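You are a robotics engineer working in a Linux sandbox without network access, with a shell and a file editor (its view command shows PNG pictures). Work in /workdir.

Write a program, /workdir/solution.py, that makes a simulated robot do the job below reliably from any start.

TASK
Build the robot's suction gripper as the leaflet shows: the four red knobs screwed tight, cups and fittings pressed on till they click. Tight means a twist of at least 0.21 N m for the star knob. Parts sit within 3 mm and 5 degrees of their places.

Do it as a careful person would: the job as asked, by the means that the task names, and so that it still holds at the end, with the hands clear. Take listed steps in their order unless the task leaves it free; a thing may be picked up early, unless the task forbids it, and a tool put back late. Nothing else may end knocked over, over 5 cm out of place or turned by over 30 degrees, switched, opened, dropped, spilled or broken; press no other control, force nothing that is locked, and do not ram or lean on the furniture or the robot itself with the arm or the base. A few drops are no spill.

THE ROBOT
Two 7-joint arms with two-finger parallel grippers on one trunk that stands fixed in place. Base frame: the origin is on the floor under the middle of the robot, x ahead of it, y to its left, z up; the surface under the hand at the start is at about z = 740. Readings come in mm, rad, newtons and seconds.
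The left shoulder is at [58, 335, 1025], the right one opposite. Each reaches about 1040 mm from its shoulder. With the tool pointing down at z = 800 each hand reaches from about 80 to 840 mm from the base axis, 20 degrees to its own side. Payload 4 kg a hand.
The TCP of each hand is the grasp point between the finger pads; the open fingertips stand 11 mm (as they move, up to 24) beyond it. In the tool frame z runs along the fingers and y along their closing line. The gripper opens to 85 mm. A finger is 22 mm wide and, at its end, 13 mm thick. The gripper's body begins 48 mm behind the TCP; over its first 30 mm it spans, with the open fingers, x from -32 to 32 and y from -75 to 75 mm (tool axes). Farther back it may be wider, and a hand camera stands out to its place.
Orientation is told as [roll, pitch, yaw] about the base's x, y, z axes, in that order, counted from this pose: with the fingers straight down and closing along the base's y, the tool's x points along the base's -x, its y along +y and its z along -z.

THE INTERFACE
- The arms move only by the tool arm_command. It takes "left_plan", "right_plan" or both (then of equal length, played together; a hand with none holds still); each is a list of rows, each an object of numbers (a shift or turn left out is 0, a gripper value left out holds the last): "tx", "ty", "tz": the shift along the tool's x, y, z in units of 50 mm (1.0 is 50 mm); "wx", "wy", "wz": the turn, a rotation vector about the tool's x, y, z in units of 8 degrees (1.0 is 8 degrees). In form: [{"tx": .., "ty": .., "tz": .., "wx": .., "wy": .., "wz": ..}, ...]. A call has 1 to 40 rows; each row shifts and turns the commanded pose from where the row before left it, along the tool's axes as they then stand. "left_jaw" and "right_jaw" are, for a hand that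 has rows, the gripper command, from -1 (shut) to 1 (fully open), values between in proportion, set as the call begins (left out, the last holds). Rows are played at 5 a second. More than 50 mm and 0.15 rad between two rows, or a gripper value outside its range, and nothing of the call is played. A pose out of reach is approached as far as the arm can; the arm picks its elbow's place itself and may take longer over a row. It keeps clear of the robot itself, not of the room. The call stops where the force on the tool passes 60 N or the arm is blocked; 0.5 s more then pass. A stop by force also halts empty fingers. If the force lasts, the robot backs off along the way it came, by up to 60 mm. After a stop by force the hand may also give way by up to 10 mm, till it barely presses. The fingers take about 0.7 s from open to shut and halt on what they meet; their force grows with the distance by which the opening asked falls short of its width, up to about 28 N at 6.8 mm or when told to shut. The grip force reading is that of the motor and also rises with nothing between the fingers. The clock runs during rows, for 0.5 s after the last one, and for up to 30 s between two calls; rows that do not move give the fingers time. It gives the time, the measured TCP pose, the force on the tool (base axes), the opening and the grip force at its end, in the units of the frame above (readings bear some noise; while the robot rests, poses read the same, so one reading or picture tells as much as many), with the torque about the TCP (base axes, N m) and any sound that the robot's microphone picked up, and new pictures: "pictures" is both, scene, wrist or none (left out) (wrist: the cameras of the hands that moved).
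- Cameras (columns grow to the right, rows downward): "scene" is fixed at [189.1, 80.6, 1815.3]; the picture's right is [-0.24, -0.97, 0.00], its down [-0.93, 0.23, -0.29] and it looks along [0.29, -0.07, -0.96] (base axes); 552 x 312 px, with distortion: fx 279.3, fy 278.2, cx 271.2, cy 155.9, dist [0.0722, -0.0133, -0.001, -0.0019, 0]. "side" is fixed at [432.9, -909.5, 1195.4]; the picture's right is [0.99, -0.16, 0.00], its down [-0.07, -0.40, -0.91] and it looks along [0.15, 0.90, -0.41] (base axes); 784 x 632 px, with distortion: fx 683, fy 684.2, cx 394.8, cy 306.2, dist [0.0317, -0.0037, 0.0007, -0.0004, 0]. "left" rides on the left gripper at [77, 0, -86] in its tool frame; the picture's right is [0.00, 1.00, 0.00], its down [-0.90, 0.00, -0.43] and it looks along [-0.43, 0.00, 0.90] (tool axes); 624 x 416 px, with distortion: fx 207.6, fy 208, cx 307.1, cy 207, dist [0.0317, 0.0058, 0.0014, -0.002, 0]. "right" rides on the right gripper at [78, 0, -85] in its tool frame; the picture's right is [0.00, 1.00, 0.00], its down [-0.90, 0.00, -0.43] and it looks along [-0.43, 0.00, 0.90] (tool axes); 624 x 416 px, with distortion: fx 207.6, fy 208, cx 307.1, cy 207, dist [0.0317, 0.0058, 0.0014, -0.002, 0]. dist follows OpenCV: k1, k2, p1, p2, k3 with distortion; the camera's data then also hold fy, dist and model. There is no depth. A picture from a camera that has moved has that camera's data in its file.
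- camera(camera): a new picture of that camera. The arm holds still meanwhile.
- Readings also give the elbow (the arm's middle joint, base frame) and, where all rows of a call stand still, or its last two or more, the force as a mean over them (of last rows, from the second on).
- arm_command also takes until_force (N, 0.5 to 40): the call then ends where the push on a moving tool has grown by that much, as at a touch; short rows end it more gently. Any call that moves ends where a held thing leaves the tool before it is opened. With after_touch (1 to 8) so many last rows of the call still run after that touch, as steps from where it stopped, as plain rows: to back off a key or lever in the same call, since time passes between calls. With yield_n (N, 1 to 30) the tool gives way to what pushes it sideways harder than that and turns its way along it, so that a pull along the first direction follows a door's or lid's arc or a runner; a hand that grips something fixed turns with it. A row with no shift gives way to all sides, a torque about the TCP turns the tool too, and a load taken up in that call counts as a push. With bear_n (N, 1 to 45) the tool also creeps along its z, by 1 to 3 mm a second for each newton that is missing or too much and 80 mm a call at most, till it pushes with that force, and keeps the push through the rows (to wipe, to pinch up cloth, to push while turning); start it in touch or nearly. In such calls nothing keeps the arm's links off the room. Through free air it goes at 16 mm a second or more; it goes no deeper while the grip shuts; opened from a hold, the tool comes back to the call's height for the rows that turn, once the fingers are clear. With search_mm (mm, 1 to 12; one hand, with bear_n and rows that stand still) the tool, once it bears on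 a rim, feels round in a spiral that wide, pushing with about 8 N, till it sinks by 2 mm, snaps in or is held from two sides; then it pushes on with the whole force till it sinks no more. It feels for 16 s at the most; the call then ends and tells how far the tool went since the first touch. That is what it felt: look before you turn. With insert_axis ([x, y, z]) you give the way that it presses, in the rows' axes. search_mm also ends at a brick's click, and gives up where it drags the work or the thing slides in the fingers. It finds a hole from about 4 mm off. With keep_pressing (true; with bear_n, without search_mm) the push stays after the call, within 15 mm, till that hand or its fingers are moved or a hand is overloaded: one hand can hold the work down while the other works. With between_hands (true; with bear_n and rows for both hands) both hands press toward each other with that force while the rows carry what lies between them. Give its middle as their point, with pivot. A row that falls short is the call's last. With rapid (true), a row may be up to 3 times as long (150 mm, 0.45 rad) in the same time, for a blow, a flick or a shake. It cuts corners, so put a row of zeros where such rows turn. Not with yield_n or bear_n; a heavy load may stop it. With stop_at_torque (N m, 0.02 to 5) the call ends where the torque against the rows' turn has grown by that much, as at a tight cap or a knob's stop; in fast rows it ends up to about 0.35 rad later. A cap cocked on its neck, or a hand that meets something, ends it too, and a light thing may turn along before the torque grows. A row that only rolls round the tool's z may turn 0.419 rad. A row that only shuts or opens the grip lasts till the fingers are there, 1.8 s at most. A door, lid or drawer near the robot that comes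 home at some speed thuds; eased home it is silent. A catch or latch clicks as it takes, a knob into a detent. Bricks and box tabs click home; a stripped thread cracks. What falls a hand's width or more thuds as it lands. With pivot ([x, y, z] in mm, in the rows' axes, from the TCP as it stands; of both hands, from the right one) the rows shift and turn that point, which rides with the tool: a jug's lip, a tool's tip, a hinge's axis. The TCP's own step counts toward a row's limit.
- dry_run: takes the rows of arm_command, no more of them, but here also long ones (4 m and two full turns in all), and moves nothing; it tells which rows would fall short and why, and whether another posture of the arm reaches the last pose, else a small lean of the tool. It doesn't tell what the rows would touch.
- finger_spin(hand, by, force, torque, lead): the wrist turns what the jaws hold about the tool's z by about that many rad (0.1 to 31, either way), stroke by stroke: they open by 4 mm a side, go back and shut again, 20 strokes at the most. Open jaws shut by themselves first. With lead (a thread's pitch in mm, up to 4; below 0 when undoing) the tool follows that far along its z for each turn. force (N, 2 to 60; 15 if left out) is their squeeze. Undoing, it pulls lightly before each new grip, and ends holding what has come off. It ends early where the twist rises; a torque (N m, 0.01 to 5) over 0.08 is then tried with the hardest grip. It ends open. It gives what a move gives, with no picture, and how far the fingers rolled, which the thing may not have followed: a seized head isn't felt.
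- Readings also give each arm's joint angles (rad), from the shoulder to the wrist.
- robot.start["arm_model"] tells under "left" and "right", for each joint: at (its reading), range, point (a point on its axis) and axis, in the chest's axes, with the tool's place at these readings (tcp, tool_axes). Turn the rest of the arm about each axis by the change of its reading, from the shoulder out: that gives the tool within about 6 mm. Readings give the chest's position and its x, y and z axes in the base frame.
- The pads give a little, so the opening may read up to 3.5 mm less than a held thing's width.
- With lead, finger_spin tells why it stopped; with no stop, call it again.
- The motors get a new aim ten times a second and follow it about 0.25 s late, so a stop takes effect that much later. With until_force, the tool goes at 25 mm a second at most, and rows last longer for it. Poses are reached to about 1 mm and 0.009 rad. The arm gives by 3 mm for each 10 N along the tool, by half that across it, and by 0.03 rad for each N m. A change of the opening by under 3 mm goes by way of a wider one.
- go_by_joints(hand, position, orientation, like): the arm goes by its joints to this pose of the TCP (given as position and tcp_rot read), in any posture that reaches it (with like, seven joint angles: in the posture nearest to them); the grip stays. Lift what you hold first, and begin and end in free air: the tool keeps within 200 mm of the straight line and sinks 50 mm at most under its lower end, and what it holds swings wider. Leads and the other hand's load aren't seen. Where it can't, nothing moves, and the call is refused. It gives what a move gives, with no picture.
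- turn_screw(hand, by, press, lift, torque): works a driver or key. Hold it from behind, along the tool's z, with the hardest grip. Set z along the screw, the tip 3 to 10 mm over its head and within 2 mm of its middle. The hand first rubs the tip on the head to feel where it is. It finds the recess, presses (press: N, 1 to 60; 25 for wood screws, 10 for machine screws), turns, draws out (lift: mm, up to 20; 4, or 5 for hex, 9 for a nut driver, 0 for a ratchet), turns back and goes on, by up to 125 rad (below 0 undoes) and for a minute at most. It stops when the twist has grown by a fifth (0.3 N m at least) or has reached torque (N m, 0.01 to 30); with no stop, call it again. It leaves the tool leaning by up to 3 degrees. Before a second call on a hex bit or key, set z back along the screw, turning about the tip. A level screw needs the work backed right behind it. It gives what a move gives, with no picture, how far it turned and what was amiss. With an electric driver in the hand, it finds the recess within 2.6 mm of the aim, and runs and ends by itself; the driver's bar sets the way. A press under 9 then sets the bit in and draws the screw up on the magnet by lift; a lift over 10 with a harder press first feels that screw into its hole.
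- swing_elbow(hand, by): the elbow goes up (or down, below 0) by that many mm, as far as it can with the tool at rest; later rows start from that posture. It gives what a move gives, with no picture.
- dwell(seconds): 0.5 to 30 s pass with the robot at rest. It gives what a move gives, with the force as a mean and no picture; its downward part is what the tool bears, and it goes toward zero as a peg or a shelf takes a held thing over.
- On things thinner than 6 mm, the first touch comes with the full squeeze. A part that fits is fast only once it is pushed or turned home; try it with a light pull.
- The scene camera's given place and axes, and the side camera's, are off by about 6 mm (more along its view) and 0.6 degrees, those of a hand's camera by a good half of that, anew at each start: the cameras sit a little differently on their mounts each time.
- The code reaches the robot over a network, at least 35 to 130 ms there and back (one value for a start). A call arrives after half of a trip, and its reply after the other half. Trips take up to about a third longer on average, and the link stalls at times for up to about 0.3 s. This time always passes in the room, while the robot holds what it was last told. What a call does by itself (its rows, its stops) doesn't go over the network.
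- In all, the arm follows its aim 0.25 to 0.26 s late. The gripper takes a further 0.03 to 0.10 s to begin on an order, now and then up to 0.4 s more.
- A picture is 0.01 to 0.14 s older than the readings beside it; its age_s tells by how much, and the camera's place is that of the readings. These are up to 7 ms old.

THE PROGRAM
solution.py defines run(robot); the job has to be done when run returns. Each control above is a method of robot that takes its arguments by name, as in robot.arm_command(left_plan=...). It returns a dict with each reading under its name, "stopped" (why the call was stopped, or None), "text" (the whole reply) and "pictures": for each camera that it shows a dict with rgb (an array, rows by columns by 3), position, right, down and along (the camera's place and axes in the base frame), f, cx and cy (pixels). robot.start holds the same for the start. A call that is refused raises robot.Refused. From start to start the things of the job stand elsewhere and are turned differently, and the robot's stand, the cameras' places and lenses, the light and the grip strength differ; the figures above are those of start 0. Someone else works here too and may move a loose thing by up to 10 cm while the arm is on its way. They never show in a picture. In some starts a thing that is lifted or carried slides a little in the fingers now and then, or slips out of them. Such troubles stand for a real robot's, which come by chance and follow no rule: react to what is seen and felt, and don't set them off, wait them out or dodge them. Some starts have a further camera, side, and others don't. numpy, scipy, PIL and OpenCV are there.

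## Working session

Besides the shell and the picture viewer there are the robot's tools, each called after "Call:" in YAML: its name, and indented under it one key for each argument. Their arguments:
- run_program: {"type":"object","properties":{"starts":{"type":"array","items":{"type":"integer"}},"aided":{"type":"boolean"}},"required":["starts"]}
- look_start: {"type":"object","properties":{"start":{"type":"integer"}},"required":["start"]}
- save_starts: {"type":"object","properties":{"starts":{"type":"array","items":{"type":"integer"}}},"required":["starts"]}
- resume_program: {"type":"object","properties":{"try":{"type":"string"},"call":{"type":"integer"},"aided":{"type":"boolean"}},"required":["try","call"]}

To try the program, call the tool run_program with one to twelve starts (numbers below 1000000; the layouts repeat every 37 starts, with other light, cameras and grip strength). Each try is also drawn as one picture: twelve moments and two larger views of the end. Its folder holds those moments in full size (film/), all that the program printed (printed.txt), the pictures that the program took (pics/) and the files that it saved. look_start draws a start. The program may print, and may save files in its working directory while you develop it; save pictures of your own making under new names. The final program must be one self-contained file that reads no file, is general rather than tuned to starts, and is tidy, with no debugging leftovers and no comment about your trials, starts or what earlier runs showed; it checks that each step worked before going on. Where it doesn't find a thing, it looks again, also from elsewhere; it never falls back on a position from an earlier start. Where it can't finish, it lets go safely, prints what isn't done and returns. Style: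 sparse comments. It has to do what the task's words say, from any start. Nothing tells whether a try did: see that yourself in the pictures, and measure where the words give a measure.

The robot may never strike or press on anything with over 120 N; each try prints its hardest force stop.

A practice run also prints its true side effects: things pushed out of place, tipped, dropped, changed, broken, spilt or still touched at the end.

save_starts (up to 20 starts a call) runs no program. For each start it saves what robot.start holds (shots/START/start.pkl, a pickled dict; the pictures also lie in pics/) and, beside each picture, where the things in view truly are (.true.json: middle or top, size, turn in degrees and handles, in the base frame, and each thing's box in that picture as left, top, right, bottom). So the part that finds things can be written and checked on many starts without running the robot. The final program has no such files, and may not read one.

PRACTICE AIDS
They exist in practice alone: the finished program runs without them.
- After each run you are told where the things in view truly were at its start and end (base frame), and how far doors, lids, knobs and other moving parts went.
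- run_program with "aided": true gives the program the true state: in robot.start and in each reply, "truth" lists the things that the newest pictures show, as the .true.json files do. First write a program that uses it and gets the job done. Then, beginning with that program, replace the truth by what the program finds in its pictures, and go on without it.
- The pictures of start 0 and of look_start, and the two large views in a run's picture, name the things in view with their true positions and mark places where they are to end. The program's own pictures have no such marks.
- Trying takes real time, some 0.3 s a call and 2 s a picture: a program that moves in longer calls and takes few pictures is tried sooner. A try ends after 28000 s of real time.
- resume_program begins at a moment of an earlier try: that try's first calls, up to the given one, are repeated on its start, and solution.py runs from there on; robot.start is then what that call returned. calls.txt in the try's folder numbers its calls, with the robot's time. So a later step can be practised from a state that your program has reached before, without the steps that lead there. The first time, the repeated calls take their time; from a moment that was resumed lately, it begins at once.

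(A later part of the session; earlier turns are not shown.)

```bash
cd /workdir; cat src/g_job.py
```

```text
# ---------------------------------------------------------------- the job

def another_first(choices, part):
    first = part.failures // 2 % len(choices)
    return choices[first:] + choices[:first]


class Job:
    def __init__(self, robot):
        self.link = Link(robot)
        self.both = [Arm(self.link, name) for name in ("left", "right")]
        self.random = np.random.default_rng(0)
        self.arms, self.slots, self.views = [], [], []
        self.world = self.held = self.as_gripped = None
        self.surveyed, self.doubts = False, 0

    def open_slots(self):
        return [slot for slot in self.slots if not slot.part]

    # ------------------------------------------------------------ moving

    def park(self, arm):
        if not arm.parked:
            try:
                self.go(arm, arm.rest_pose(), alone=False) if self.world else self.fly(arm, arm.rest_pose())
            finally:
                arm.unwind()
            arm.parked = True

    def fly(self, arm, *goals):
        """Moves high above the table, for as long as it is not known what stands there."""
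        up = at_height(arm.aim, max(arm.aim[2, 3], TABLE + 300))
        self.follow(arm, [arm.within_reach(pose) for pose in (up, *goals)], opening=85)

    def make_way_for(self, arm):
        self.park(self.both[self.both[0] is arm])

    def route(self, arm, goal, then=()):
        """A clear way to the goal from which the arm can also go on through further poses, or None."""
        self.make_way_for(arm)
        return self.own_route(arm, goal, then)

    def own_route(self, arm, goal, then=()):
        held = self.held
        if held:
            balls, bodies = loaded_hand(held.part.kind, held.hold, held.width), self.world.bodies(held.part)
        else:
            balls, bodies = hand_balls(arm.opening), self.world.bodies()
        for way in itertools.islice(routes(arm, goal, balls, bodies, self.world.hub, bool(held)), 9):
            if arm.can_follow(way + list(then)):
                return way
        return None

    def follow(self, arm, way, opening=None):
        arrived = arm.move(*way, opening=opening)
        self.check_grip()
        if not arrived:
            raise Trouble("the arm was stopped on its way")

    def go(self, arm, goal, then=(), alone=True):
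        way = self.route(arm, goal, then) if alone else self.own_route(arm, goal)
        if way is None:
            raise Trouble("there is no clear way for the arm")
        self.follow(arm, way)

    # ------------------------------------------------------------ looking

    def find_hub(self):
        views = [View(picture) for name, picture in self.link.state["pictures"].items() if name != "side"]
        for arm in self.both:
            self.park(arm)
        for attempt in range(3):
            hub = spot_plate(views)
            self.arms = [arm for arm in self.both if hub is not None
                         and arm.spare_reach(frame(hub[:3, 3] + UP * 130, TOOL_DOWN)) > -25]
            circled = [view for arm in self.arms for view in self.circle(arm, hub[:3, 3], attempt * 0.2)]
            hub = calibrate(hub, circled) if circled else None
            if hub is not None:
                return face_filter_side(hub, circled), circled
            for arm, y in itertools.product(self.both, (120, 380)):
                views.append(self.look_down(arm, np.array([450 + 60 * attempt, arm.side * y, TABLE + 330]), 0))
        raise Trouble("the hub was not found")

    def circle(self, arm, centre, phase):
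        self.make_way_for(arm)
        self.fly(arm)
        for twist, z in ((0, 300), (-2.3, 200), (-0.8, 150), (0.8, 200), (2.3, 150)):
            yaw = arm.easy_yaw(centre) + arm.side * twist * (1 - phase)
            spot = centre + UP * z - heading(yaw) * (z - 190) * 0.6
            arm.move(arm.within_reach(frame(spot, tool_axes(yaw))), opening=85)
            yield arm.look()

    def look_down(self, arm, spot, twist):
        self.make_way_for(arm)
        self.fly(arm, frame(spot, tool_axes(arm.easy_yaw(spot) + twist)))
        return arm.look()

    def survey(self):
        if not self.world:
            self.map_table()
        self.search(self.views)
        self.surveyed = True

    def map_table(self):
        hub, views = self.find_hub()
        for side, y in itertools.product((-1, 1), (60, 270, 480)):
            arm, spot = max(self.arms, key=lambda arm: arm.side * side), apply(hub, (80, side * y, 305))
            twist = wrap(bearing(hub[:3, 1] * side) - arm.easy_yaw(spot))
            views.append(self.look_down(arm, spot, np.clip(twist, -2.3, 2.3)))
        self.world, self.slots = World(hub, views), leaflet_steps(hub)
        for view in views:
            view.arm.lens = self.world.prepare(view)
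        self.world.discover(views[::-1], views)
        self.views = views

    def look(self, arm):
        view = self.world.prepare(arm.look())
        if not self.held:
            self.world.revise(view)
        return view

    def look_at(self, points, weights=None, earlier=None):
        weights = np.ones(len(points)) if weights is None else weights
        choices = [choice for arm in self.arms
                   for choice in viewpoints(arm, points, weights, self.world, self.random, earlier)]
        for _, arm, pose in sorted(choices, key=lambda choice: -choice[0] * (0.85 if choice[1].parked else 1)):
            way = self.route(arm, pose)
            if way:
                self.follow(arm, way)
                if arm.opening < 80:
                    arm.set_jaws(85)
                self.views = self.views[-23:] + [self.look(arm)]
                return self.views[-1]
        raise Trouble("there is no place to look from")

    def search(self, seen=()):
        """Looks for the missing parts: along the way they went, on and under the plate, and all over the table."""
        world = self.world
        x, y = np.mgrid[TABLE_NEAR + 20:TABLE_FAR:22, -TABLE_SIDE + 20:TABLE_SIDE:22].reshape(2, -1)
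        grid, out = np.stack([x, y, 0 * x + 16], 1), np.maximum(abs(x), abs(y))
        points = apply(world.hub, np.vstack([grid[out > 62], grid[out < PLATE_HALF] + UP * PLATE_TOP]))
        weights = np.where(world.off_plate(points) < 10, 10.0 if seen else 3.0, 0.3)
        if seen:
            weights[points[:, 2] > PLATE_LEVEL] = 0.3
        for kind in set(world.missing()) & set(world.trails):
            weights += 30 * np.exp(-length((points[:, None] - world.trails[kind])[..., :2]).min(1) / 45)
        weights *= world.on_table(points)
        fresh = seen
        for _ in range(20):
            if not world.missing():
                break
            for view in fresh:
                shown = visibility(view.arm, view.tool[None], points, world.hub)[0]
                weights *= 1 - 0.85 * shown * in_sight(view.pose[:3, 3], points, world)
            fresh = [self.look_at(points, weights)]
            world.discover(fresh, self.views, spills=not seen)

    def examine(self, part):
        """Settles from two sides how a part lies."""
        points = apply(part.pose, SKINS[part.kind][::5])
        first = self.look_at(points)
        views = [first, self.look_at(points, earlier=first.pose[:3, 3])]
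        if part in self.world.parts:
            self.world.settle(part, views)

    # ------------------------------------------------------------ gripping

    def check_grip(self):
        held = self.held
        if held and held.arm.opening < held.width - 6:
            self.held = None
            held.arm.set_jaws(held.opening)
            self.world.forget(held.part, held.arm.pose[:3, 3])
            raise Trouble(f"the {held.part.kind} slipped out of the fingers")

    def choose(self, plans, further=lambda plan: []):
        """Takes the hand to the first of the plans that the arm can carry out."""
        for plan in plans:
            tool = grip_pose(plan.part, plan.hold, plan.skew)
            out = shifted(tool, plan.way_out)
            way = self.route(plan.arm, tool @ frame(-UP * APPROACH), [tool, out, shifted(out, UP * 25)] + further(plan))
            if way:
                self.follow(plan.arm, way)
                return plan
        raise Trouble("the arm cannot take any of the planned grips")

    def pick(self, plan):
        arm, part, world = plan.arm, plan.part, self.world
        expected, self.views = part.pose, []
        arm.set_jaws(plan.opening)
        view = self.look(arm)
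        if part in world.parts:
            world.confirm(view, part)
        if part.kind not in OBLONG:  # its spin about its own axis does not matter
            part.pose = frame(part.pose[:3, 3], turn(np.cross(expected[:3, 2], part.pose[:3, 2])) @ expected[:3, :3])
        moved = length(apply(part.pose - expected, SKINS[part.kind])).max() > 7 + 3 * part.daring
        if moved or part not in world.parts or not part.examined:
            part.examined &= part.upright
            raise Trouble(f"the {part.kind} is not as it was")
        tool = grip_pose(part, plan.hold, plan.skew)
        arm.move(shifted(tool, -50 * tool[:3, 2]))
        if not arm.move(tool, step=10, until_force=6) or abs(arm.set_jaws(0) - plan.width + 0.5) > 3.5:
            arm.set_jaws(plan.opening)
            arm.shift(-55 * tool[:3, 2])
            part.sureness, part.examined = 0, False
            raise Trouble(f"the {part.kind} was not gripped")
        pose, closing = arm.pose @ inverse(plan.hold), arm.pose[:3, 1]
        miss = part.middle - apply(pose, MIDDLES[part.kind])
        part.pose = shifted(pose, (miss - closing * (miss @ closing)) * ([0, 0, 1] if plan.skew else 1))
        self.held = plan
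        view = self.look(arm)
        window = world.window(view, part, 8)
        _, pose = refine([window], part.pose, np.array([[*np.cross(closing, UP), 0, 0, 0]]), step=1.5, finest=0.05)
        match, _, pixels = window.judge(pose)
        debug("in-hand", part.kind, "match %.2f" % match, (pose[:3, 3] - part.pose[:3, 3]) @ arm.pose[:3, :3], "miss", miss @ arm.pose[:3, :3])
        if match > 0.8 and pixels > 150 and length(pose[:3, 3] - part.pose[:3, 3]) < 5:
            part.pose = pose
        self.held = plan._replace(hold=inverse(part.pose) @ arm.pose)
        hidden = world.masks(view, part.middle, part)("red" if part.kind == "knob" else "blue")
        self.as_gripped = Part(part.kind, part.pose), view, hidden
        for way in [UP * 2.5, plan.way_out] * int(plan.way_out.any()) + [UP * 20]:
            clear = arm.shift(way, 8)
            self.check_grip()
            if not clear:
                raise Trouble(f"the {part.kind} caught on something")

    def check_hold(self):
        """Compares a picture of the held part with how it was gripped."""
        held = self.held
        view = self.look(held.arm)
        self.check_grip()
        return not slid(*self.as_gripped, view)

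    def release(self):
        held, self.held = self.held, None
        held.arm.set_jaws(held.opening)
        held.arm.shift(-30 * held.arm.aim[:3, 2], 8)
        held.arm.move(shifted(held.arm.aim, -25 * held.arm.aim[:3, 2]))

    def set_down(self, slot=None, avoid=()):
        held = self.held
        arm, part = held.arm, held.part
        for place in itertools.islice(free_places(self.world, self.slots, self.arms, held, slot, avoid), 8):
            way = self.route(arm, shifted(place @ held.hold, UP * 25), [place @ held.hold])
            if way:
                break
        else:
            raise Trouble(f"there is no place to set the {part.kind} down")
        self.follow(arm, way)
        certain = self.check_hold() and part.upright and not part.failures
        if arm.move(shifted(place @ held.hold, UP * 12), step=5, until_force=3):
            arm.shift(-UP * 20, 3, step=3)
        self.check_grip()
        part.pose = resting(part.kind, place[:3, :3], *apply(arm.pose @ inverse(held.hold), MIDDLES[part.kind])[:2])
        part.sureness, part.examined, part.meant_for = 0, certain, slot
        self.release()
        self.look(arm)

    # ------------------------------------------------------------ making room

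    def forecast(self):
        """Thinks through the open slots; gives the plans for the first and the parts that will be hard to get at."""
        waiting = self.world.loose()
        built, first, blocked = self.world.bodies(*waiting), None, []
        for slot in self.open_slots():
            parts = sorted((part for part in waiting if part.kind == slot.kind),
                           key=lambda part: length(part.middle - slot.pose[:3, 3]) + 200 * part.failures
                           + 1000 * (part.meant_for not in (None, slot)))
            plans = []
            for part in parts:
                others = [body for other in waiting if other is not part for body in other.bodies()]
                plans = direct_plans(part, slot, self.arms, built + others)
                if plans:
                    break
            if parts:
                waiting.remove(plans[0].part if plans else parts[0])
                blocked += [(parts[0], slot)] * (not plans)
            first = plans if first is None else first
            built = built + slot.bodies()
        return first, blocked

    def rescue(self, part, slot, behind=()):
        """Moves a part, or else one that is in its way, to where it is easier to get at."""
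        world = self.world
        if part.sureness < 0.3:
            self.look_at(apply(part.pose, SKINS[part.kind][::5]))
            if part not in world.parts:
                return
        booms = [boom for boom in world.loose("boom") if boom is not part and boom.upright]
        plans = loose_plans(part, self.arms, world.bodies(part))
        covered = world.off_plate(part.middle) < (12 if plans else 45) and part.level == TABLE
        if covered and (not plans or plans[0].cost > 6.5 or part.failures % 2):
            strokes = rake_strokes(part, booms, self.arms, world, world.bodies)
            if strokes:
                return self.rake(part, another_first(strokes, part))
        if plans:
            self.pick(self.choose(another_first(plans, part)))
            return self.set_down(slot, behind)
        near = sorted((other for other in world.loose() if other not in (part, *behind)),
                      key=lambda other: length(other.middle - part.middle))
        for count in range(1, min(len(near), 6) * (len(behind) < 2)):
            def without(*parts):
                return world.bodies(*parts, *near[:count])

            if (loose_plans(part, self.arms, without(part))
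                    or covered and rake_strokes(part, booms, self.arms, world, without)):
                return self.rescue(near[count - 1], None, (*behind, part))
        part.examined = False
        raise Trouble(f"the {part.kind} cannot be got at")

    def rake(self, part, strokes):
        def poses_of(plan):
            return next(list(stroke.poses) for stroke in strokes if stroke.plan is plan)

        plan = self.choose([stroke.plan for stroke in strokes], poses_of)
        self.pick(plan)
        arm = plan.arm
        first, start, last = poses_of(plan) @ inverse(plan.hold) @ self.held.hold
        self.go(arm, shifted(first, UP * 20))
        if not self.check_hold():
            raise Trouble("the boom slid in the fingers")
        arm.move(first)
        entered = arm.move(start, step=10, until_force=5)
        if entered:
            arm.move(last, step=3, until_force=8)
            way = arm.aim[:3, 3] - start[:3, 3]
            part.pose, part.examined = shifted(part.pose, way * max(1 - 3 / (length(way) + 1e-9), 0)), False
            arm.move(start, step=10, until_force=6)
        part.sureness = 0
        arm.move(first, step=10, until_force=6)
        self.check_grip()
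        arm.shift(UP * 20)
        self.set_down(self.open_slots()[0], [part])
        if not entered:
            raise Trouble(f"the boom did not get behind the {part.kind}")

    # ------------------------------------------------------------ fitting

    def mount(self, slot, plans):
        def over(plan, hold):
            return shifted(plan.place @ hold, UP * (slot.entry + 18))

        plans = sorted(plans, key=lambda plan: plan.cost + 0.8 * plan.arm.parked)
        plan = self.choose(another_first(plans[:8], plans[0].part),
                           lambda plan: [over(plan, plan.hold), plan.place @ plan.hold])
        self.pick(plan)
        arm, part = plan.arm, plan.part
        self.go(arm, over(plan, self.held.hold))
        if not self.check_hold() and part.failures % 3 < 2:
            raise Trouble(f"the {part.kind} slid in the fingers")
        seat, errors = plan.place @ self.held.hold, []
        for height in (9, 6, 3):
            arm.move(shifted(seat, UP * (slot.entry + height)), step=5, until_force=5)
            errors.append(arm.pose[:3, 3] - arm.aim[:3, 3])
        aim = shifted(seat, -np.mean(errors, 0))
        fit = {"boom": self.lay_boom, "knob": self.screw_knob, "silencer": self.push_on}.get(part.kind, self.press_on)
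        try:
            fit(arm, slot, seat, aim)
        except Trouble:
            if self.held:
                arm.shift(UP * (seat[2, 3] + slot.entry + 18 - arm.aim[2, 3]), 10)
            raise
        part.pose, part.mounted, slot.part = shifted(slot.pose, -UP * 6 * (part.kind == "knob")), True, part
        self.release()
        self.check_fitted(slot, self.look(arm))
        if part.kind == "boom" and self.press(slot) is False:
            self.reopen(slot)

    def reopen(self, slot):
        slot.part.mounted = slot.part.examined = False
        slot.part = None
        raise Trouble(f"the {slot.kind} did not stay in its place")

    def check_fitted(self, slot, view=None):
        part = slot.part
        for attempt in range(view is None, 3):
            view = self.look_at(apply(part.pose, SKINS[part.kind][::5]) + UP * 10) if attempt else view
            match, share, _ = self.world.window(view, part).judge(part.pose)
            debug("mounted", part.kind, "%.2f %.2f" % (match, share))
            if match > 0.5 or share < 0.2 and not attempt:
                return
        self.reopen(slot)

    def touch(self, arm, seat, aim, force):
        """Lowers the part onto its seat; tells how far above that it stopped."""
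        arm.move(at_height(aim, arm.aim[2, 3]))
        arm.move(shifted(aim, -UP * 2.5), step=3, until_force=force)
        self.check_grip()
        debug("touch", arm.pose[:3, 3] - seat[:3, 3], arm.read("contact_force"))
        return arm.pose[2, 3] - seat[2, 3]

    def lay_boom(self, arm, slot, seat, aim):
        if self.touch(arm, seat, aim, 5) > 3:
            arm.bear([{}] * 5, bear_n=9, search_mm=4)
            drift = (arm.pose[:3, 3] - seat[:3, 3]) * [1, 1, 0]
            if length(drift) > 6 or self.touch(arm, seat, shifted(aim, drift), 6) > 4.5:
                raise Trouble("the boom did not go onto its stud")

    def holds_fast(self, arm):
        """Tries a light pull."""
        arm.move(at_height(arm.aim, arm.pose[2, 3]))
        before = arm.aim
        fast = not arm.shift(UP * 5, 3.5, step=1.5)
        self.check_grip()
        if fast:
            arm.move(before)
        return fast

    def press_on(self, arm, slot, seat, aim):
        snaps = self.link.snaps
        self.touch(arm, seat, aim, 5)
        for force in (16, 24, 35):
            miss = arm.pose[:3, 3] - seat[:3, 3]
            on_pin = miss[2] < slot.entry - 3 and length(miss[:2]) < 3
            if self.link.snaps > snaps or not on_pin and force > 16:
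                break
            arm.bear([{}] * 6, **(dict(bear_n=force) if on_pin else dict(bear_n=22, search_mm=4)))
            self.check_grip()
            debug("press", arm.pose[:3, 3] - seat[:3, 3], self.link.snaps - snaps)
        if self.link.snaps == snaps:
            raise Trouble(f"the {slot.kind} did not click")

    def feel_for_pin(self, arm, slot, seat, aim, height):
        """Tries spots round the aim until the part sinks to this height over its seat, or else takes the lowest."""
        tried = []
        for offset in [heading(a) * r for r, n in ((0, 1), (1.4, 6), (2.6, 9)) for a in np.arange(n) * 2 * np.pi / n]:
            tried.append((self.touch(arm, seat, shifted(aim, offset), 3), offset))
            if tried[-1][0] < height:
                return offset
            arm.move(at_height(arm.aim, seat[2, 3] + slot.entry + 3))
            if len(tried) == 7 and min(tried, key=SCORE)[0] < height + 0.7:
                break
        offset = min(tried, key=SCORE)[1]
        self.touch(arm, seat, shifted(aim, offset), 7)
        return offset

    def push_on(self, arm, slot, seat, aim):
        """Lets go halfway down the pin and pushes with the fingertips, so that nothing pulls on the part below."""
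        snaps = self.link.snaps
        offset = self.feel_for_pin(arm, slot, seat, shifted(aim, UP * 7.5), 7.5)
        if arm.pose[2, 3] - seat[2, 3] > 7.5:
            return self.press_on(arm, slot, seat, shifted(aim, offset))
        held, self.held = self.held, None
        arm.set_jaws(held.opening)
        arm.shift(UP * 35, 8)
        if self.link.snaps == snaps and not self.push_home(arm, slot, slot.push_pose(seat[:3, :3])):
            self.world.forget(held.part, slot.pose[:3, 3])
            raise Trouble(f"the {slot.kind} did not click")
        self.held = held

    def push_home(self, arm, slot, home):
        """Presses on a part with the shut fingertips; tells whether it clicked or, if it is a boom, lies flat."""
        def done():
            return abs(arm.pose[2, 3] - home[2, 3]) < 1.5 if slot.kind == "boom" else self.link.snaps > snaps

        snaps = self.link.snaps
        arm.move(shifted(home, UP * (slot.entry + 3)), opening=0)
        arm.set_jaws(0)
        arm.move(shifted(home, -UP * 3), step=3, until_force=4)
        debug("push", arm.pose[:3, 3] - home[:3, 3], arm.read("contact_force"), self.link.snaps - snaps)
        for force in (8, 14, 22):
            if not done() and arm.pose[2, 3] > home[2, 3] - 2:
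                arm.bear([{}] * 6, bear_n=force)
                debug("push", arm.pose[:3, 3] - home[:3, 3], arm.read("contact_force"), self.link.snaps - snaps)
        seated = done()
        arm.shift(UP * 12)
        return seated

    def press(self, slot):
        """Pushes a fitted part home; tells whether it is seated, or None if no hand gets there."""
        homes = np.array([slot.push_pose(yaw[:3, :3] @ TOOL_DOWN) for yaw in YAWS])
        room = crowding(least_gap(homes, RISE, hand_balls(0), self.world.bodies(slot.part)))
        choices = [(cost + 3 * arm.parked + 0.3 * abs(arm.twist(home) - arm.twist(arm.aim)), arm, home)
                   for arm in self.arms for cost, home in zip(strain(arm, homes) + room, homes) if np.isfinite(cost)]
        for _, arm, home in sorted(choices, key=SCORE)[:6]:
            way = self.route(arm, shifted(home, UP * 45), [home])
            if way:
                self.follow(arm, way)
                arm.set_jaws(0)
                seated = self.push_home(arm, slot, home)
                arm.move(shifted(arm.aim, UP * 35))
                return seated
        return None

    def unlatched(self):
        """The slots whose parts may have popped off, those nearest to a hand first."""
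        pressed = [slot for slot in self.slots if slot.part and slot.kind not in ("boom", "knob")]
        if self.link.snaps - self.link.pops + self.doubts >= len(pressed):
            return []
        return sorted(pressed, key=lambda slot: min(length(slot.pose[:3, 3] - arm.pose[:3, 3]) for arm in self.arms))

    def press_again(self):
        """Presses on the fitted parts until all are latched; a push on the silencer can pop the ejector under it."""
        slots = sorted(self.unlatched(), key=lambda slot: slot.kind == "silencer")
        for slot in slots + [slot.base for slot in slots if slot.kind == "silencer"]:
            self.check_fitted(slot)
            self.press(slot)
            if not self.unlatched():
                return
        self.doubts += 1

    def screw_knob(self, arm, slot, seat, aim):
        offset = self.feel_for_pin(arm, slot, seat, aim, 1.1)
        stud = slot.pose[:3, 3]
        start = shifted(at_height(arm.aim, arm.pose[2, 3]), -UP)
        axis = stud + aim[:3, 3] - seat[:3, 3] + offset
        turned = [frame(axis - UP * angle / (2 * np.pi), turn_z(-angle)) @ shifted(start, -axis)
                  for angle in np.linspace(0, STROKE, 30)]
        arm.play(arm.rows([arm.aim] + turned))
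        arm.aim = turned[-1]
        if not self.holds_fast(arm):
            raise Trouble("the knob's thread did not take")
        self.tighten(arm, frame((*(stud + aim[:3, 3] - seat[:3, 3])[:2], arm.aim[2, 3]), arm.aim[:3, :3]))

    def tighten(self, arm, centred):
        def roll(angle):
            return [{}] * 3 + [{"wz": np.degrees(angle / 11) / 8}] * 11

        held, self.held = self.held, None
        arm.move(centred, opening=held.opening - 2)
        for _ in range(7):
            arm.play([{"tz": 0.667 / 50}] + roll(-STROKE)[1:], held.opening - 2)
            reply = arm.play(roll(STROKE), 0, stop_at_torque=0.2)
            arm.aim = shifted(arm.aim, -UP * 0.667)
            if reply["stopped"]:
                break
        for _ in range(4):
            reply = self.link.call("finger_spin", hand=arm.name, by=12, force=20, torque=0.29, lead=1)
            arm.aim, self.held = arm.pose, held
            if "torque asked" in (reply["stopped"] or ""):
                return
        self.held = None
        raise Trouble("the knob did not get tight")

    # ------------------------------------------------------------ the whole

    def let_go(self):
        """After trouble: puts down what is held, if need be on the spot."""
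        for _ in range(2):
            try:
                self.check_grip()
                if self.held:
                    self.set_down()
            except SETBACKS as trouble:
                print(f"{trouble}.")
        if self.held:
            arm, part = self.held.arm, self.held.part
            arm.shift(UP * (TABLE - arm.aim[2, 3]), 3)
            self.world.forget(part, arm.pose[:3, 3])
            self.release()

    def rest(self, wanted=True):
        for arm in self.both * wanted:
            try:
                self.park(arm)
            except Trouble:
                arm.shift(-60 * arm.aim[:3, 2])
                arm.shift(UP * 60)

    def step(self, slot):
        """Fits a part to the slot, unless one has first to be examined or moved."""
        def rank(part):
            fallen = not part.upright or part.level > TABLE
            return part.failures + part.moves - 3 * fallen, -world.off_plate(part.middle)

        world = self.world
        if world.trails or not world.loose(slot.kind):
            self.search()
            world.trails.clear()
        for part in world.loose():
            if not part.examined:
                return self.examine(part)
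        plans, blocked = self.forecast()
        patience = 20 if slot.kind == "boom" and len(world.loose("boom")) == 1 else 7  # the last boom is the last rake
        blocked = [(part, own) for part, own in blocked
                   if part.failures + part.moves < patience or own is slot or part.level > TABLE]
        blocked.sort(key=lambda item: rank(item[0]))
        if not blocked and not plans:
            raise Trouble(f"no {slot.kind} was found")
        part = blocked[0][0] if blocked else plans[0].part
        part.moves += 1
        debug("step", slot.kind, part.kind, world.local(part.middle), "blocked", len(blocked))
        try:
            self.rescue(*blocked[0]) if blocked else self.mount(slot, plans)
        except Trouble:
            part.failures += 1
            raise

    def build(self):
        steps, troubles = Counter(), Counter()
        while not self.surveyed or self.open_slots() or self.unlatched():
            slot = (self.open_slots() + [None])[0]
            steps[slot] += 1
            if steps[slot] > 80 or troubles[slot] >= 20:
                raise Trouble("too many attempts have failed")
            try:
                if not self.surveyed:
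                    self.survey()
                elif self.unlatched():
                    self.press_again()
                else:
                    self.step(slot)
            except SETBACKS as trouble:
                print(f"{trouble}; trying again.")
                troubles[slot] += 1
                self.let_go()
                self.rest(troubles[slot] % 2 == 0)


def run(robot):
    job = Job(robot)
    try:
        job.build()
    except SETBACKS as trouble:
        print(f"Stopping: {trouble}.")
    job.rest()
    undone = [slot.kind for slot in job.open_slots()] if job.slots else list(COUNTS)
    if job.doubts or job.unlatched():
        print("A part was heard to pop off and was not heard to click in again.")
    print("Not fitted: " + ", ".join(undone) + "." if undone else "The gripper is built.")
```

```bash
cd /workdir; cat src/f_plan.py
```

```text
# ---------------------------------------------------------------- planning

Plan = namedtuple("Plan", "cost arm part hold width opening skew way_out place")
Stroke = namedtuple("Stroke", "plan poses")

# For a grip from above: the width, the height at which the pads meet the part, and how far behind the fingertips.
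GRIPS = {"boom": (22, 13.4, 4.6), "knob": (27, 15, 7), "cup": (39.5, 29, 18), "filter": (28, 21, 12),
         "ejector": (24, 21, 10), "silencer": (17, 27, 12), "sensor": (19, 32, 13)}
# Where along a part it may be gripped, and at what cost: held far from its hole, a boom pivots when it meets the stud.
ALONG = {"boom": {-27: 0, -40: 0.3, -16: 1, 12: 9}, "ejector": {0: 0, -14: 0.6, 14: 0.6}}
MOST_TWIST, MOST_LEAN, STROKE, APPROACH = 2.45, 1.24, 4 * np.pi / 3, 65.0
YAWS = np.array([frame(axes=turn_z(k * np.pi / 12)) for k in range(24)])
ON_SIDE = frame(axes=turn([np.pi / 2, 0, 0])) @ YAWS[::12]
RISE = UP * np.array([0, 10, 20, 32, 45, 60, 80])[:, None]


class Slot:
    """Where a part belongs: on the hub or on another slot's part. It first touches entry mm higher."""

    def __init__(self, kind, base, position, entry, yaw=0.0):
        self.kind, self.base, self.entry, self.part = kind, base, entry, None
        self.offset = frame(position, turn_z(yaw))

    @property
    def pose(self):
        base = self.base
        if isinstance(base, Slot):
            base = base.part.pose if base.part else base.pose
        return base @ self.offset

    def bodies(self):
        return [(solid, self.pose) for solid in SHAPES[self.kind]]

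    def push_pose(self, axes):
        """The pose of the tool with these axes whose shut fingertips rest on the fitted part."""
        top = apply(self.pose, {"boom": (-54, 0, 16), "ejector": (-14, 0, 31)}.get(self.kind, 2 * MIDDLES[self.kind]))
        return frame(top - axes @ (np.clip(-100 * axes[2, 0], -10, 10), 0, fingertip(0)), axes)


def leaflet_steps(hub):
    booms = [Slot("boom", hub, heading(a) * (STUD_RADIUS + 37) + UP * PLATE_TOP, 24, a) for a in DIAGONALS]
    knobs = [Slot("knob", hub, heading(a) * STUD_RADIUS + UP * 82, 2) for a in DIAGONALS]
    cups = [Slot("cup", boom, (38, 0, 21), 10) for boom in booms]
    ejector = Slot("ejector", hub, (0, 0, PLATE_TOP), 9, -np.pi / 2)
    return [*booms, *knobs, *cups, Slot("filter", hub, (60, 0, PLATE_TOP), 11), ejector,
            Slot("silencer", ejector, (18, 0, 31), 10), Slot("sensor", hub, (-60, 0, PLATE_TOP), 10)]


def make_holds(width, facings, pitches, contacts, offsets):
    """Poses of the tool in a part's frame: every facing, pitch, point of contact and place of that on the pads."""
    axes = facings[:, None, :3, :3] @ turn(np.outer(pitches, [0, 1, 0])) @ TOOL_DOWN
    on_pad = np.array([(side, 0, fingertip(width) - depth) for side, depth in offsets])
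    holds = np.tile(np.eye(4), (len(facings), len(pitches), len(contacts), len(offsets), 1, 1))
    holds[..., :3, :3] = axes[:, :, None, None]
    holds[..., :3, 3] = np.array(contacts, float)[:, None] - np.einsum("fpij,oj->fpoi", axes, on_pad)[:, :, None]
    return holds.reshape(-1, 4, 4)


def faces(kind):
    """The ways to clasp a part: width, frames whose y is the closing line, and points of contact."""
    width = GRIPS[kind][0]
    if kind == "boom":
        return [(width, YAWS[::12], [(x, 0, z) for x in (-46, -25, 0, 25, 46) for z in (5, 11)]),
                (16, ON_SIDE, [(x, y, 8) for x in (-40, -15, 10) for y in (-5, 5)])]
    if kind == "ejector":
        return [(width, YAWS[::12], [(x, 0, z) for x in (-22, 0, 22) for z in (7, 15, 24)]),
                (60, YAWS[6::12], [(0, y, z) for y in (-4, 4) for z in (10, 20)])]
    heights = {"knob": (9.5, 13, 17), "cup": (29,), "filter": (9, 21, 37),
               "silencer": (9, 20, 32), "sensor": (10, 24, 39)}
    other = (18, YAWS, [(0, 0, 3), (0, 0, 6)]) if kind == "cup" else (2 * MIDDLES[kind][2], ON_SIDE, [MIDDLES[kind]])
    return [(width, YAWS, [(0, 0, z) for z in heights[kind]]), other]


def swept_hand(width, opening):
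    shut = hand_balls(width)
    return np.vstack([hand_balls(opening), shut[shut[:, 2] > 10]])


def least_gap(poses, ways, balls, bodies, cap=8.0, floor=TABLE):
    """The least gap over each pose shifted by each of the ways."""
    moved = np.repeat(np.reshape(poses, (-1, 1, 4, 4)), np.shape(ways)[-2], 1)
    moved[..., :3, 3] += ways
    return gaps(moved, balls, bodies, cap, floor).reshape(moved.shape[:2]).min(1)


def backwards(poses, distances):
    return -poses[..., None, :3, 2] * np.array(distances)[:, None]


def lean_of(poses):
    return np.arccos(np.clip(-poses[..., 2, 2], -1, 1))


def strain(arm, poses, wanted_twist=0.0):
    """How awkward poses are for an arm; infinite where it cannot take them."""
    spare, twist = arm.spare_reach(poses), arm.twist(poses)
    cost = 0.25 * (twist - wanted_twist) ** 2 + np.clip(1 - spare / 25, 0, 1) * 2
    return np.where((spare > 0) & (abs(twist) < MOST_TWIST) & (lean_of(poses) < MOST_LEAN), cost, np.inf)


def crowding(gap):
    return np.where(gap > 2.5, np.maximum(7 - gap, 0) * 0.5, np.inf)


def direct_plans(part, slot, arms, bodies):
    """Ways to take an upright part from above straight to its slot, the best first."""
    kind = part.kind
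    if not part.upright or part.level > TABLE or least_gap(part.pose, RISE[1:], part_balls(kind), bodies)[0] < 4:
        return []
    width, height, depth = GRIPS[kind]
    balls, symmetric = swept_hand(width, width + 14), kind not in OBLONG
    alongs = {along: cost for along, cost in ALONG.get(kind, {0: 0}).items() if cost < 2 + 4 * part.moves}
    facings = YAWS[::1 if kind in ROUND else 2 if symmetric else 12]
    plans = []
    for pitch, along in itertools.product([0] if kind == "knob" else [0, -0.2, 0.2, -0.4, 0.4, -0.6, 0.6], alongs):
        if plans and min(plan.cost for plan in plans) < 2.5 + 6 * abs(pitch):
            break
        holds = make_holds(width, facings, [pitch], [(along, 0, height)], [(0, depth)])
        places = slot.pose @ (YAWS @ holds[0] if symmetric else holds)
        costs = []
        for poses, wanted in ((part.pose @ holds, STROKE * 0.4), (places, STROKE / 2)):
            cost = np.array([strain(arm, poses, wanted * (kind == "knob")) for arm in arms])
            usable = np.isfinite(cost).any(0)
            if usable.any():
                ways = np.concatenate([backwards(poses[usable], RISE[1:, 2]), np.tile(RISE, (usable.sum(), 1, 1))], 1)
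                cost[:, usable] += crowding(least_gap(poses[usable], ways[:, -7 if pitch == 0 else 0:], balls, bodies))
            costs.append(cost)
        if kind == "knob":
            costs[0] += 1.5 * (np.arange(len(holds)) % 2)
        for arm, pick, place in zip(arms, *costs):
            for i in np.argsort(pick)[:4]:
                j = place.argmin() if symmetric else i
                cost = pick[i] + place[j] + 6 * abs(pitch) + alongs[along]
                if np.isfinite(cost):
                    fitted = places[j] @ inverse(holds[i])
                    plans.append(Plan(cost, arm, part, holds[i], width, width + 14, 0.0, 0 * UP, fitted))
    return sorted(plans, key=lambda plan: plan.cost)


def disorder(kind, axes):
    """How many times a part with these axes has to be turned over before it stands upright."""
    up = axes[..., 2, :3]
    twice = (up[..., 2] < -0.6) | ((kind == "boom") & (abs(up[..., 1]) > 0.7))
    return np.where(up[..., 2] > 0.9, 0, 1 + twice)


def grip_pose(part, hold, skew):
    """Where the tool grips; with a skew it is turned about the vertical, and the part turns as the jaws shut."""
    tool = part.pose @ hold
    turned = frame(axes=turn_z(skew)) @ tool
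    turned[..., 3] += (tool - turned) @ [0, 0, 12, 1]
    return turned


def loose_plans(part, arms, bodies):
    """Ways to take a part at any tilt of the hand: first to turn it nearer to upright, then to move it as it lies."""
    now = disorder(part.kind, part.pose)
    return (turning_plans(part, arms, bodies, now - 1) if now else []) + turning_plans(part, arms, bodies, now)


def turning_options(part, arms, bodies, goal):
    """Grips that are free, and from which the part can be set down with no more disorder than the goal."""
    kind, pitches = part.kind, np.radians(np.arange(-180, 180, 10))
    as_it_lies = 0 < disorder(kind, part.pose) == goal
    skews = (0, 0.45, -0.45, 0.85, -0.85) if kind == "boom" or as_it_lies and abs(part.pose[2, 2]) < 0.7 else (0,)
    for width, facings, contacts in faces(kind):
        holds = make_holds(width, facings, pitches, contacts, [(0, 10), (0, 4), (-7, 4), (7, 4)])
        base = np.tile([0, 0.5, 1, 1], len(holds) // 4) + 0.01 * length(holds[:, :3, 3] - MIDDLES[kind])
        if kind == "cup" and width < 20:
            base[gaps(holds, hand_balls(width + 2), Part(kind, np.eye(4)).bodies(), 1.0, -np.inf) < 0] = np.inf
        upright = np.repeat(facings, len(holds) // len(facings), 0).transpose(0, 2, 1)
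        rests = [frame(axes=turn([0, tilt, 0])) @ upright for tilt in (0, np.pi / 2, -np.pi / 2)]
        for rest, skew in itertools.product([np.tile(part.pose, (len(holds), 1, 1))] if as_it_lies else rests, skews):
            rest[:, 2, 3] = TABLE - (SKINS[kind] @ rest[:, 2, :3].T).min(0)
            poses, places = grip_pose(part, holds, skew), rest @ holds
            cost = base + 1.5 * (lean_of(poses) ** 2 + lean_of(places) ** 2) + 8 * abs(skew) + 10 * abs(poses[:, 2, 1])
            cost[(disorder(kind, rest) > goal) | (lean_of(places) > MOST_LEAN)] = np.inf
            before = poses @ frame(-UP * APPROACH)
            costs = np.array([cost + np.where(arm.spare_reach(before) > 0, strain(arm, poses), np.inf) for arm in arms])
            opening = min(width + 10 - part.daring * 1.6 + (60 if kind == "boom" else 40) * abs(skew), 85)
            balls, usable = swept_hand(width, opening), np.flatnonzero(np.isfinite(costs).any(0))
            usable = usable[gaps(places[usable], balls, []) > (1 if goal else 3)]
            for some in (balls[::9], balls):
                usable = usable[gaps(poses[usable], some, bodies, cap=3.0) + part.daring > 2.5]
            for (arm, cost), i in itertools.product(zip(arms, costs), usable):
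                if np.isfinite(cost[i]):
                    place = resting(kind, rest[i, :3, :3], 0, 0)
                    yield Plan(cost[i], arm, part, holds[i], width, opening, skew, None, place)


def turning_plans(part, arms, bodies, goal, most=20):
    plans = []
    for plan in sorted(turning_options(part, arms, bodies, goal), key=lambda plan: plan.cost)[:15 * most]:
        if len(plans) >= 6 and plan.cost > min(other.cost for other in plans) + 0.5 or len(plans) >= most:
            break
        tool = grip_pose(part, plan.hold, plan.skew)
        gap = least_gap(tool, backwards(tool, (0, 12, 25, 45, 70)), swept_hand(plan.width, plan.opening), bodies)[0]
        cost = plan.cost + crowding(gap + part.daring)
        way = way_out(plan, bodies) if np.isfinite(cost) else None
        if way is not None:
            plans.append(plan._replace(cost=float(cost), way_out=way))
    return sorted(plans, key=lambda plan: plan.cost)[:8]


def loaded_hand(kind, hold, width):
    return np.vstack([hand_balls(width), part_balls(kind, inverse(hold))])


def way_out(plan, bodies):
    """The level shift that takes a held part to where it can be lifted."""
    part = plan.part
    tools = [shifted(grip_pose(part, plan.hold, plan.skew * share), UP * 2.5) for share in (0, 0.5, 1)]
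    swing = gaps(tools, part_balls(part.kind, inverse(plan.hold)), bodies, cap=0.0)
    if swing.min() < swing[0] - 3 - part.daring:
        return None
    tool, balls = tools[-1], loaded_hand(part.kind, plan.hold, plan.width)
    least = min(gaps(tool, balls, bodies)[0], 2.0) - 0.8 - part.daring
    if least_gap(tool, RISE[1:], balls, bodies)[0] > (3 - part.daring if part.level == TABLE else least):
        return 0 * UP
    for far in (20, 35, 50, 70, 100):
        ways = YAWS[:, :3, 0] * far
        ends = np.array([shifted(tool, way) for way in ways])
        room = least_gap(ends, RISE[1:], balls, bodies, 10.0) + np.minimum(plan.arm.spare_reach(ends), 0)
        for i in np.argsort(-room)[:6]:
            if room[i] > 7 and least_gap(tool, np.linspace(0 * UP, ways[i], 12), balls, bodies)[0] > least:
                return ways[i]
    return None


def rake_strokes(part, booms, arms, world, bodies_without):
    """Ways to draw a part from under the plate with the side of a boom that is held by one end."""
    local = world.local(part.middle)
    axis = abs(local[:2]).argmax()
    outward = world.hub[:3, axis] * np.sign(local[axis])
    need = max(PLATE_HALF + 30 - abs(local[axis]), 25)
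    skin = apply(part.pose, SKINS[part.kind])
    options = []
    for end, pitch, facing in itertools.product((1, -1), (0, -0.25, 0.25, -0.5, 0.5, -0.75, 0.75), YAWS[::12]):
        hold = make_holds(22, facing[None], [pitch], [(44 * end, 0, 12)], [(0, 6)])[0]
        for angle, overlap, side in itertools.product(np.arange(-1.0, 1.01, 0.125), (14, 7), (1, -1)):
            push = turn_z(angle) @ outward
            ahead = np.cross(UP, push) * side
            tip = part.middle + push * (((skin - part.middle) @ push).min() - 14) + ahead * overlap
            start = frame((*(tip - ahead * 55)[:2], TABLE), turn_z(bearing(ahead * -end))) @ hold
            entry = next(far for far in range(20, 400, 10) if world.off_plate(tip - ahead * far) > 22)
            poses = np.array([shifted(start, -ahead * entry), start, shifted(start, push * (need / np.cos(angle) + 3))])
            for arm in arms:
                cost = strain(arm, poses).max() + 3 * angle ** 2 + 3 * abs(pitch) + (overlap < 10) + (end < 0)
                if np.isfinite(cost):
                    options += [(cost + (0.15 - 0.06 * part.failures) * height, arm, hold, frame(UP * height) @ poses)
                                for height in (4, 11.5, 13.7, 16)]
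    strokes, picks = [], {}
    for cost, arm, hold, poses in sorted(options, key=SCORE):
        if (arm, id(hold)) not in picks:
            costs = [strain(arm, boom.pose @ hold)
                     + crowding(least_gap(boom.pose @ hold, RISE, swept_hand(22, 36), bodies_without(boom))[0])
                     + crowding(least_gap(boom.pose, RISE[1:], part_balls("boom"), bodies_without(boom))[0])
                     for boom in booms]
            picks[arm, id(hold)] = booms[np.argmin(costs)] if booms and np.isfinite(min(costs)) else None
        boom = picks[arm, id(hold)]
        if boom is None:
            continue
        bodies, balls = bodies_without(boom, part), loaded_hand("boom", hold, 22)
        first, start, last = poses[:, :3, 3]
        ways = np.vstack([np.linspace(first, start, 9), np.linspace(start, last, 6), first + RISE]) - start
        others = [body for body in bodies if body[0] not in HUB_TOP + HUB_FOOT]
        if (gaps(poses[1], balls, bodies, cap=4.0)[0] > 2.2 and least_gap(poses[1], ways, balls, bodies)[0] > 2.2
                and least_gap(poses[1], ways, balls, others, floor=0)[0] > 6 - part.daring
                and least_gap(poses[1], ways[:9], balls, part.bodies())[0] > 1.5
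                and least_gap(part.pose, UP * 11 + np.linspace(0 * UP, last - start, 5), part_balls(part.kind),
                              [body for body in bodies if body[0] not in HUB_TOP])[0] > 1):
            plan = Plan(cost, arm, boom, hold, 22, 36, 0.0, 0 * UP, resting("boom", np.eye(3), 0, 0))
            strokes.append(Stroke(plan, poses))
            if len(strokes) == 4:
                break
    return strokes


def free_places(world, slots, arms, plan, slot, avoid):
    """Clear places, the nearest first, where a held part can be set down; at first only such as suit its next move."""
    arm, part, kind = plan.arm, plan.part, plan.part.kind
    bodies = world.bodies(part) + [body for later in slots if not later.part for body in later.bodies()]
    turns = disorder(kind, plan.place)
    x, y = np.mgrid[TABLE_NEAR:TABLE_FAR:25, -TABLE_SIDE:TABLE_SIDE:25].reshape(2, -1)
    spots = apply(world.hub, np.stack([x, y, 0 * x + 12], 1))
    radius = length((SKINS[kind] - MIDDLES[kind])[:, :2]).max()
    room = distances(spots, bodies, cap=200.0) - radius
    usable = world.on_table(spots, radius + 35) & (room > 32) & (np.hypot(x, y) > 215 + radius)
    cost = length(spots - arm.pose[:3, 3]) + 0.4 * np.hypot(x, y) + 5 * np.maximum((130 if turns else 60) - room, 0)
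    cost += 3 * np.maximum(TABLE_NEAR + 130 - x, 0) + 1000 * ~world.on_table(spots, radius + 80) * bool(turns)
    cost -= 2 * distances(spots, world.leaflet_bodies(), cap=130.0 + radius)
    above = np.array([frame(spot, TOOL_DOWN) for spot in spots])
    able = [other for other in arms if slot and other.spare_reach(frame(slot.pose[:3, 3] + UP * 30, TOOL_DOWN)) > 0]
    cost -= 2 * np.minimum(np.max([other.spare_reach(above) for other in able or arms], 0), 40)
    for other in avoid:
        cost += 1000 * (length(spots - other.middle) < 230 + radius)
    balls, tried, spare = swept_hand(plan.width, plan.opening), [part.middle] * bool(turns or part.moves > 1), []

    def drawback(place):
        there = Part(kind, place)
        there.moves = 2
        if turns:
            return 10 * (3 - len(turning_plans(there, arms, world.bodies(part), turns - 1, most=3)))
        if slot:
            return min((other.cost for other in direct_plans(there, slot, arms, world.bodies(part))), default=99)
        return 0

    for spot in spots[usable][np.argsort(cost[usable])]:
        if len(spare) > 100 or any(length(spot - other) < 60 for other in tried):
            continue
        places = frame((*spot[:2], 0)) @ YAWS @ resting(kind, plan.place[:3, :3], 0, 0)
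        tools = places @ plan.hold
        costs = strain(arm, tools)
        order = [i for i in np.argsort(costs + 0.3 * wrap(yaw_of(tools) - yaw_of(arm.pose)) ** 2) if costs[i] < 4]
        for i in order[:21:3] if turns or kind in OBLONG else order[:3]:
            ways = np.vstack([backwards(tools[i], (0, 25, 50)), RISE[2::2]])
            if least_gap(tools[i], ways, balls, bodies, 14.0)[0] >= min(gaps(tools[i], balls, [])[0], 12) - 0.1:
                tried.append(spot)
                spare.append((drawback(places[i]), places[i]))
                if spare[-1][0] < 9:
                    yield spare.pop()[1]
                    break
    yield from (place for _, place in sorted(spare, key=SCORE))


def lifting_spots(start, goal, hub):
    """Where to lift a part over the hub, the safest first: dropped from high up, it may roll off the table."""
    here, there = apply(inverse(hub), [start[:3, 3], goal[:3, 3]])[:, :2]
    spots = np.vstack([here, np.mgrid[-60:121:30, 160:251:30].reshape(2, -1).T * [1, np.sign(here[1])]])
    rising, crossing = np.exp((TABLE_NEAR - np.array([spots[:, 0], (spots[:, 0] + there[0]) / 2])) / 130) + 0.1
    risk = 100 * rising + length(spots - there) * crossing + 0.06 * length(spots - here)
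    return [frame(apply(hub, (*spots[i], start[2, 3] - TABLE)), goal[:3, :3])
            for i in np.argsort(risk) if risk[i] <= risk[0]]


def routes(arm, goal, balls, bodies, hub, loaded):
    """Clear ways from the arm's aim to a goal, the lowest first: up, across and down."""
    start = arm.aim

    def gap(first, *goals):
        poses = np.array(arm.path(goals, 12, 0.1, first))
        in_reach = arm.spare_reach(poses).min() > min(arm.spare_reach(start), 0) - 12
        return gaps(poses, balls, bodies).min() if in_reach else -np.inf

    def late_lifts():
        spots = (spot for spot in lifting_spots(start, goal, hub) if gap(spot, at_height(spot, goal[2, 3] + 50)) > 14)
        for first, spot in itertools.product((0, 20, 40), itertools.islice(spots, 7)):
            low = [shifted(pose, UP * first) for pose in (start, spot)]
            highs = ([at_height(pose, goal[2, 3] + second) for pose in (spot, goal)] for second in (0, 25, 50))
            if gap(start, low[0]) > leave and gap(*low) > 14:
                yield from ([*low, *high, goal] for high in highs if gap(*high) > 14 and gap(high[1], goal) > arrive)

    leave, arrive = np.minimum(gaps([start, goal], balls, bodies), 2.5) - 2
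    if loaded and goal[2, 3] > start[2, 3] + 45:
        yield from itertools.islice(late_lifts(), 2)
    if gap(start, goal) > 14:
        yield [goal]
    middle = apply(inverse(hub), (start[:3, 3] + goal[:3, 3]) / 2)
    for lift in (0, 25, 50, 80, 120, 170, 230, 290):
        z = min(max(start[2, 3], goal[2, 3]) + lift, TABLE + 380)
        up, over = arm.within_reach(at_height(start, z)), arm.within_reach(at_height(goal, z))
        if gap(start, up) > leave and gap(over, goal) > arrive:
            spot = apply(hub, (max(middle[0] - 130, -60 if loaded else -np.inf), middle[1], z - TABLE))
            detour = frame(spot, tool_axes(arm.easy_yaw(spot) + (arm.twist(up) + arm.twist(over)) / 2))
            straightened = [frame(pose[:3, 3], tool_axes(yaw_of(pose))) for pose in (up, over) if lean_of(pose) > 0.3]
            for between in ([], [detour], straightened)[:3 if straightened else 2]:
                across = [arm.within_reach(pose) for pose in between] + [over]
                if gap(up, *across) > 14:
                    yield [up, *across, goal]


def visibility(arm, poses, points, hub):
    """How well the hand's camera would show each point from each pose of the tool, from 0 to 1."""
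    cameras = poses @ arm.mount
    local = (points - cameras[:, None, :3, 3]) @ cameras[:, :3, :3]
    u, v = np.moveaxis(arm.lens.project(local, np.eye(4)).astype(int), -1, 0)
    clear = grow(np.pad(arm.lens.hand, 1, constant_values=1), 18) == 0
    seen = clear[np.clip(v, 0, len(clear) - 1), np.clip(u, 0, clear.shape[1] - 1)] & (local[..., 2] > 60)
    eyes, points = apply(inverse(hub), cameras[:, :3, 3])[:, None], apply(inverse(hub), points)
    for z in (PLATE_UNDER, PLATE_TOP):
        crossing = points + (eyes - points) * ((z - points[:, 2]) / (eyes[..., 2] - points[:, 2]))[..., None]
        seen &= (abs(crossing[..., :2]).max(-1) > PLATE_HALF + 2) | (points[:, 2] > z)
    return seen * np.clip(1.5 - length(local) / 380, 0.05, 1)


def in_sight(eye, points, world):
    """Which points are not hidden from an eye by the parts that are fitted."""
    ways = (eye - points) / length(eye - points)[:, None]
    samples = points + ways * np.arange(14, 150, 9.0)[:, None, None]
    bodies = [body for part in world.parts if part.mounted for body in part.bodies()]
    return distances(samples.reshape(-1, 3), bodies, cap=3.0).reshape(samples.shape[:2]).min(0) > 2


def viewpoints(arm, points, weights, world, random, earlier=None):
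    """Poses of the tool with their worth for a look at the weighted points, from another side than an earlier eye."""
    count = 1500
    focus = points[random.choice(len(points), count, p=weights / weights.sum())]
    azimuth, zenith = random.uniform(-np.pi, np.pi, count), random.uniform(0.45, 1.15, count)
    outward = np.stack([np.cos(azimuth), np.sin(azimuth), 0 * azimuth], 1)
    sight = outward * np.sin(zenith)[:, None] + UP * np.cos(zenith)[:, None]
    lean = np.maximum(zenith - random.uniform(0.3, 0.9, count), 0)
    poses = np.tile(np.eye(4), (count, 1, 1))
    yaws = azimuth + np.pi + random.uniform(-0.9, 0.9, count)
    poses[:, :3, :3] = tool_axes(yaws[:, None], np.cross(UP, outward) * lean[:, None])
    poses[:, :3, 3] = focus + sight * random.uniform(160, 340, (count, 1)) - poses[:, :3, :3] @ arm.mount[:3, 3]
    worth = np.exp(-0.05 * strain(arm, poses) - 0.15 * lean - length(poses[:, :3, 3] - arm.aim[:3, 3]) / 4000)
    if earlier is not None:
        worth *= np.minimum(length(sight - (earlier - focus) / length(earlier - focus)[:, None]), 0.9) ** 2
    usable = np.flatnonzero(worth)[:400]
    usable = usable[gaps(poses[usable], hand_balls(85), world.bodies(), cap=25.0) > 22]
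    poses, chief = poses[usable], np.argsort(-weights)[:500]
    shown = visibility(arm, poses, points[chief], world.hub) * weights[chief] * worth[usable, None]
    choices = [(shown[i] @ in_sight((poses[i] @ arm.mount)[:3, 3], points[chief], world), arm, poses[i])
               for i in np.argsort(-shown.sum(1))[:40]]
    return [choice for choice in sorted(choices, key=SCORE, reverse=True)[:5] if choice[0] > 0]
```

```bash
cd /workdir; head -5 runs/040_start294/calls.txt; wc -l runs/040_start294/calls.txt; ls runs/040_start294/pics | wc -l;  ls runs/040_start294/pics | tail -5; ls runs/040_start294/film; for r in runs/040_*; do echo $r $(tail -1 $r/calls.txt | cut -c1-40); cat $r/printed.txt | uniq -c; done
```

```text
1 5.4 s arm_command
2 12.0 s arm_command
3 16.7 s arm_command
4 21.4 s arm_command
5 22.4 s arm_command
1144 runs/040_start294/calls.txt
440
987_left.png
995_left.json
995_left.png
998_left.json
998_left.png
00_0s.png
01_51s.png
02_126s.png
03_200s.png
04_329s.png
05_509s.png
06_825s.png
07_1019s.png
08_1267s.png
09_1576s.png
10_1941s.png
11_2344s.png
runs/040_start259 586 1281.6 s arm_command
      2 the boom is not as it was; trying again.
      1 The gripper is built.
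runs/040_start261 725 1557.0 s arm_command
      1 the knob is not as it was; trying again.
      1 The gripper is built.
runs/040_start262 568 1241.6 s arm_command
      1 The gripper is built.
runs/040_start276 656 1481.6 s arm_command
      1 The gripper is built.
runs/040_start280 732 1627.5 s arm_command
      1 the knob is not as it was; trying again.
      1 the cup was not gripped; trying again.
      1 The gripper is built.
runs/040_start281 684 1457.9 s arm_command
      1 the boom was not gripped; trying again.
      3 the silencer is not as it was; trying again.
      1 The gripper is built.
runs/040_start288 953 1929.0 s arm_command
      1 the sensor is not as it was; trying again.
      2 the sensor slipped out of the fingers; trying again.
      2 the boom slipped out of the fingers; trying again.
      1 the boom slid in the fingers; trying again.
      1 the knob slipped out of the fingers; trying again.
      1 the knob is not as it was; trying again.
      1 the cup did not click; trying again.
      1 the cup slipped out of the fingers.
      1 The gripper is built.
runs/040_start289 569 1253.8 s arm_command
      1 The gripper is built.
runs/040_start290 543 1233.7 s arm_command
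      1 the filter is not as it was; trying again.
      1 The gripper is built.
runs/040_start292 972 1438.0 s arm_command
      1 the boom is not as it was; trying again.
      1 there is no place to set the boom down; trying again.
      4 there is no place to look from; trying again.
      1 the boom slid in the fingers; trying again.
      1 the filter slid in the fingers; trying again.
      1 The gripper is built.
runs/040_start294 1144 2343.7 s arm_command
      1 the filter is not as it was; trying again.
      3 the boom slipped out of the fingers; trying again.
      2 the boom slid in the fingers; trying again.
      1 the ejector slipped out of the fingers; trying again.
      9 the ejector was not gripped; trying again.
      1 The gripper is built.
runs/040_start295 604 1320.5 s arm_command
      1 The gripper is built.
```

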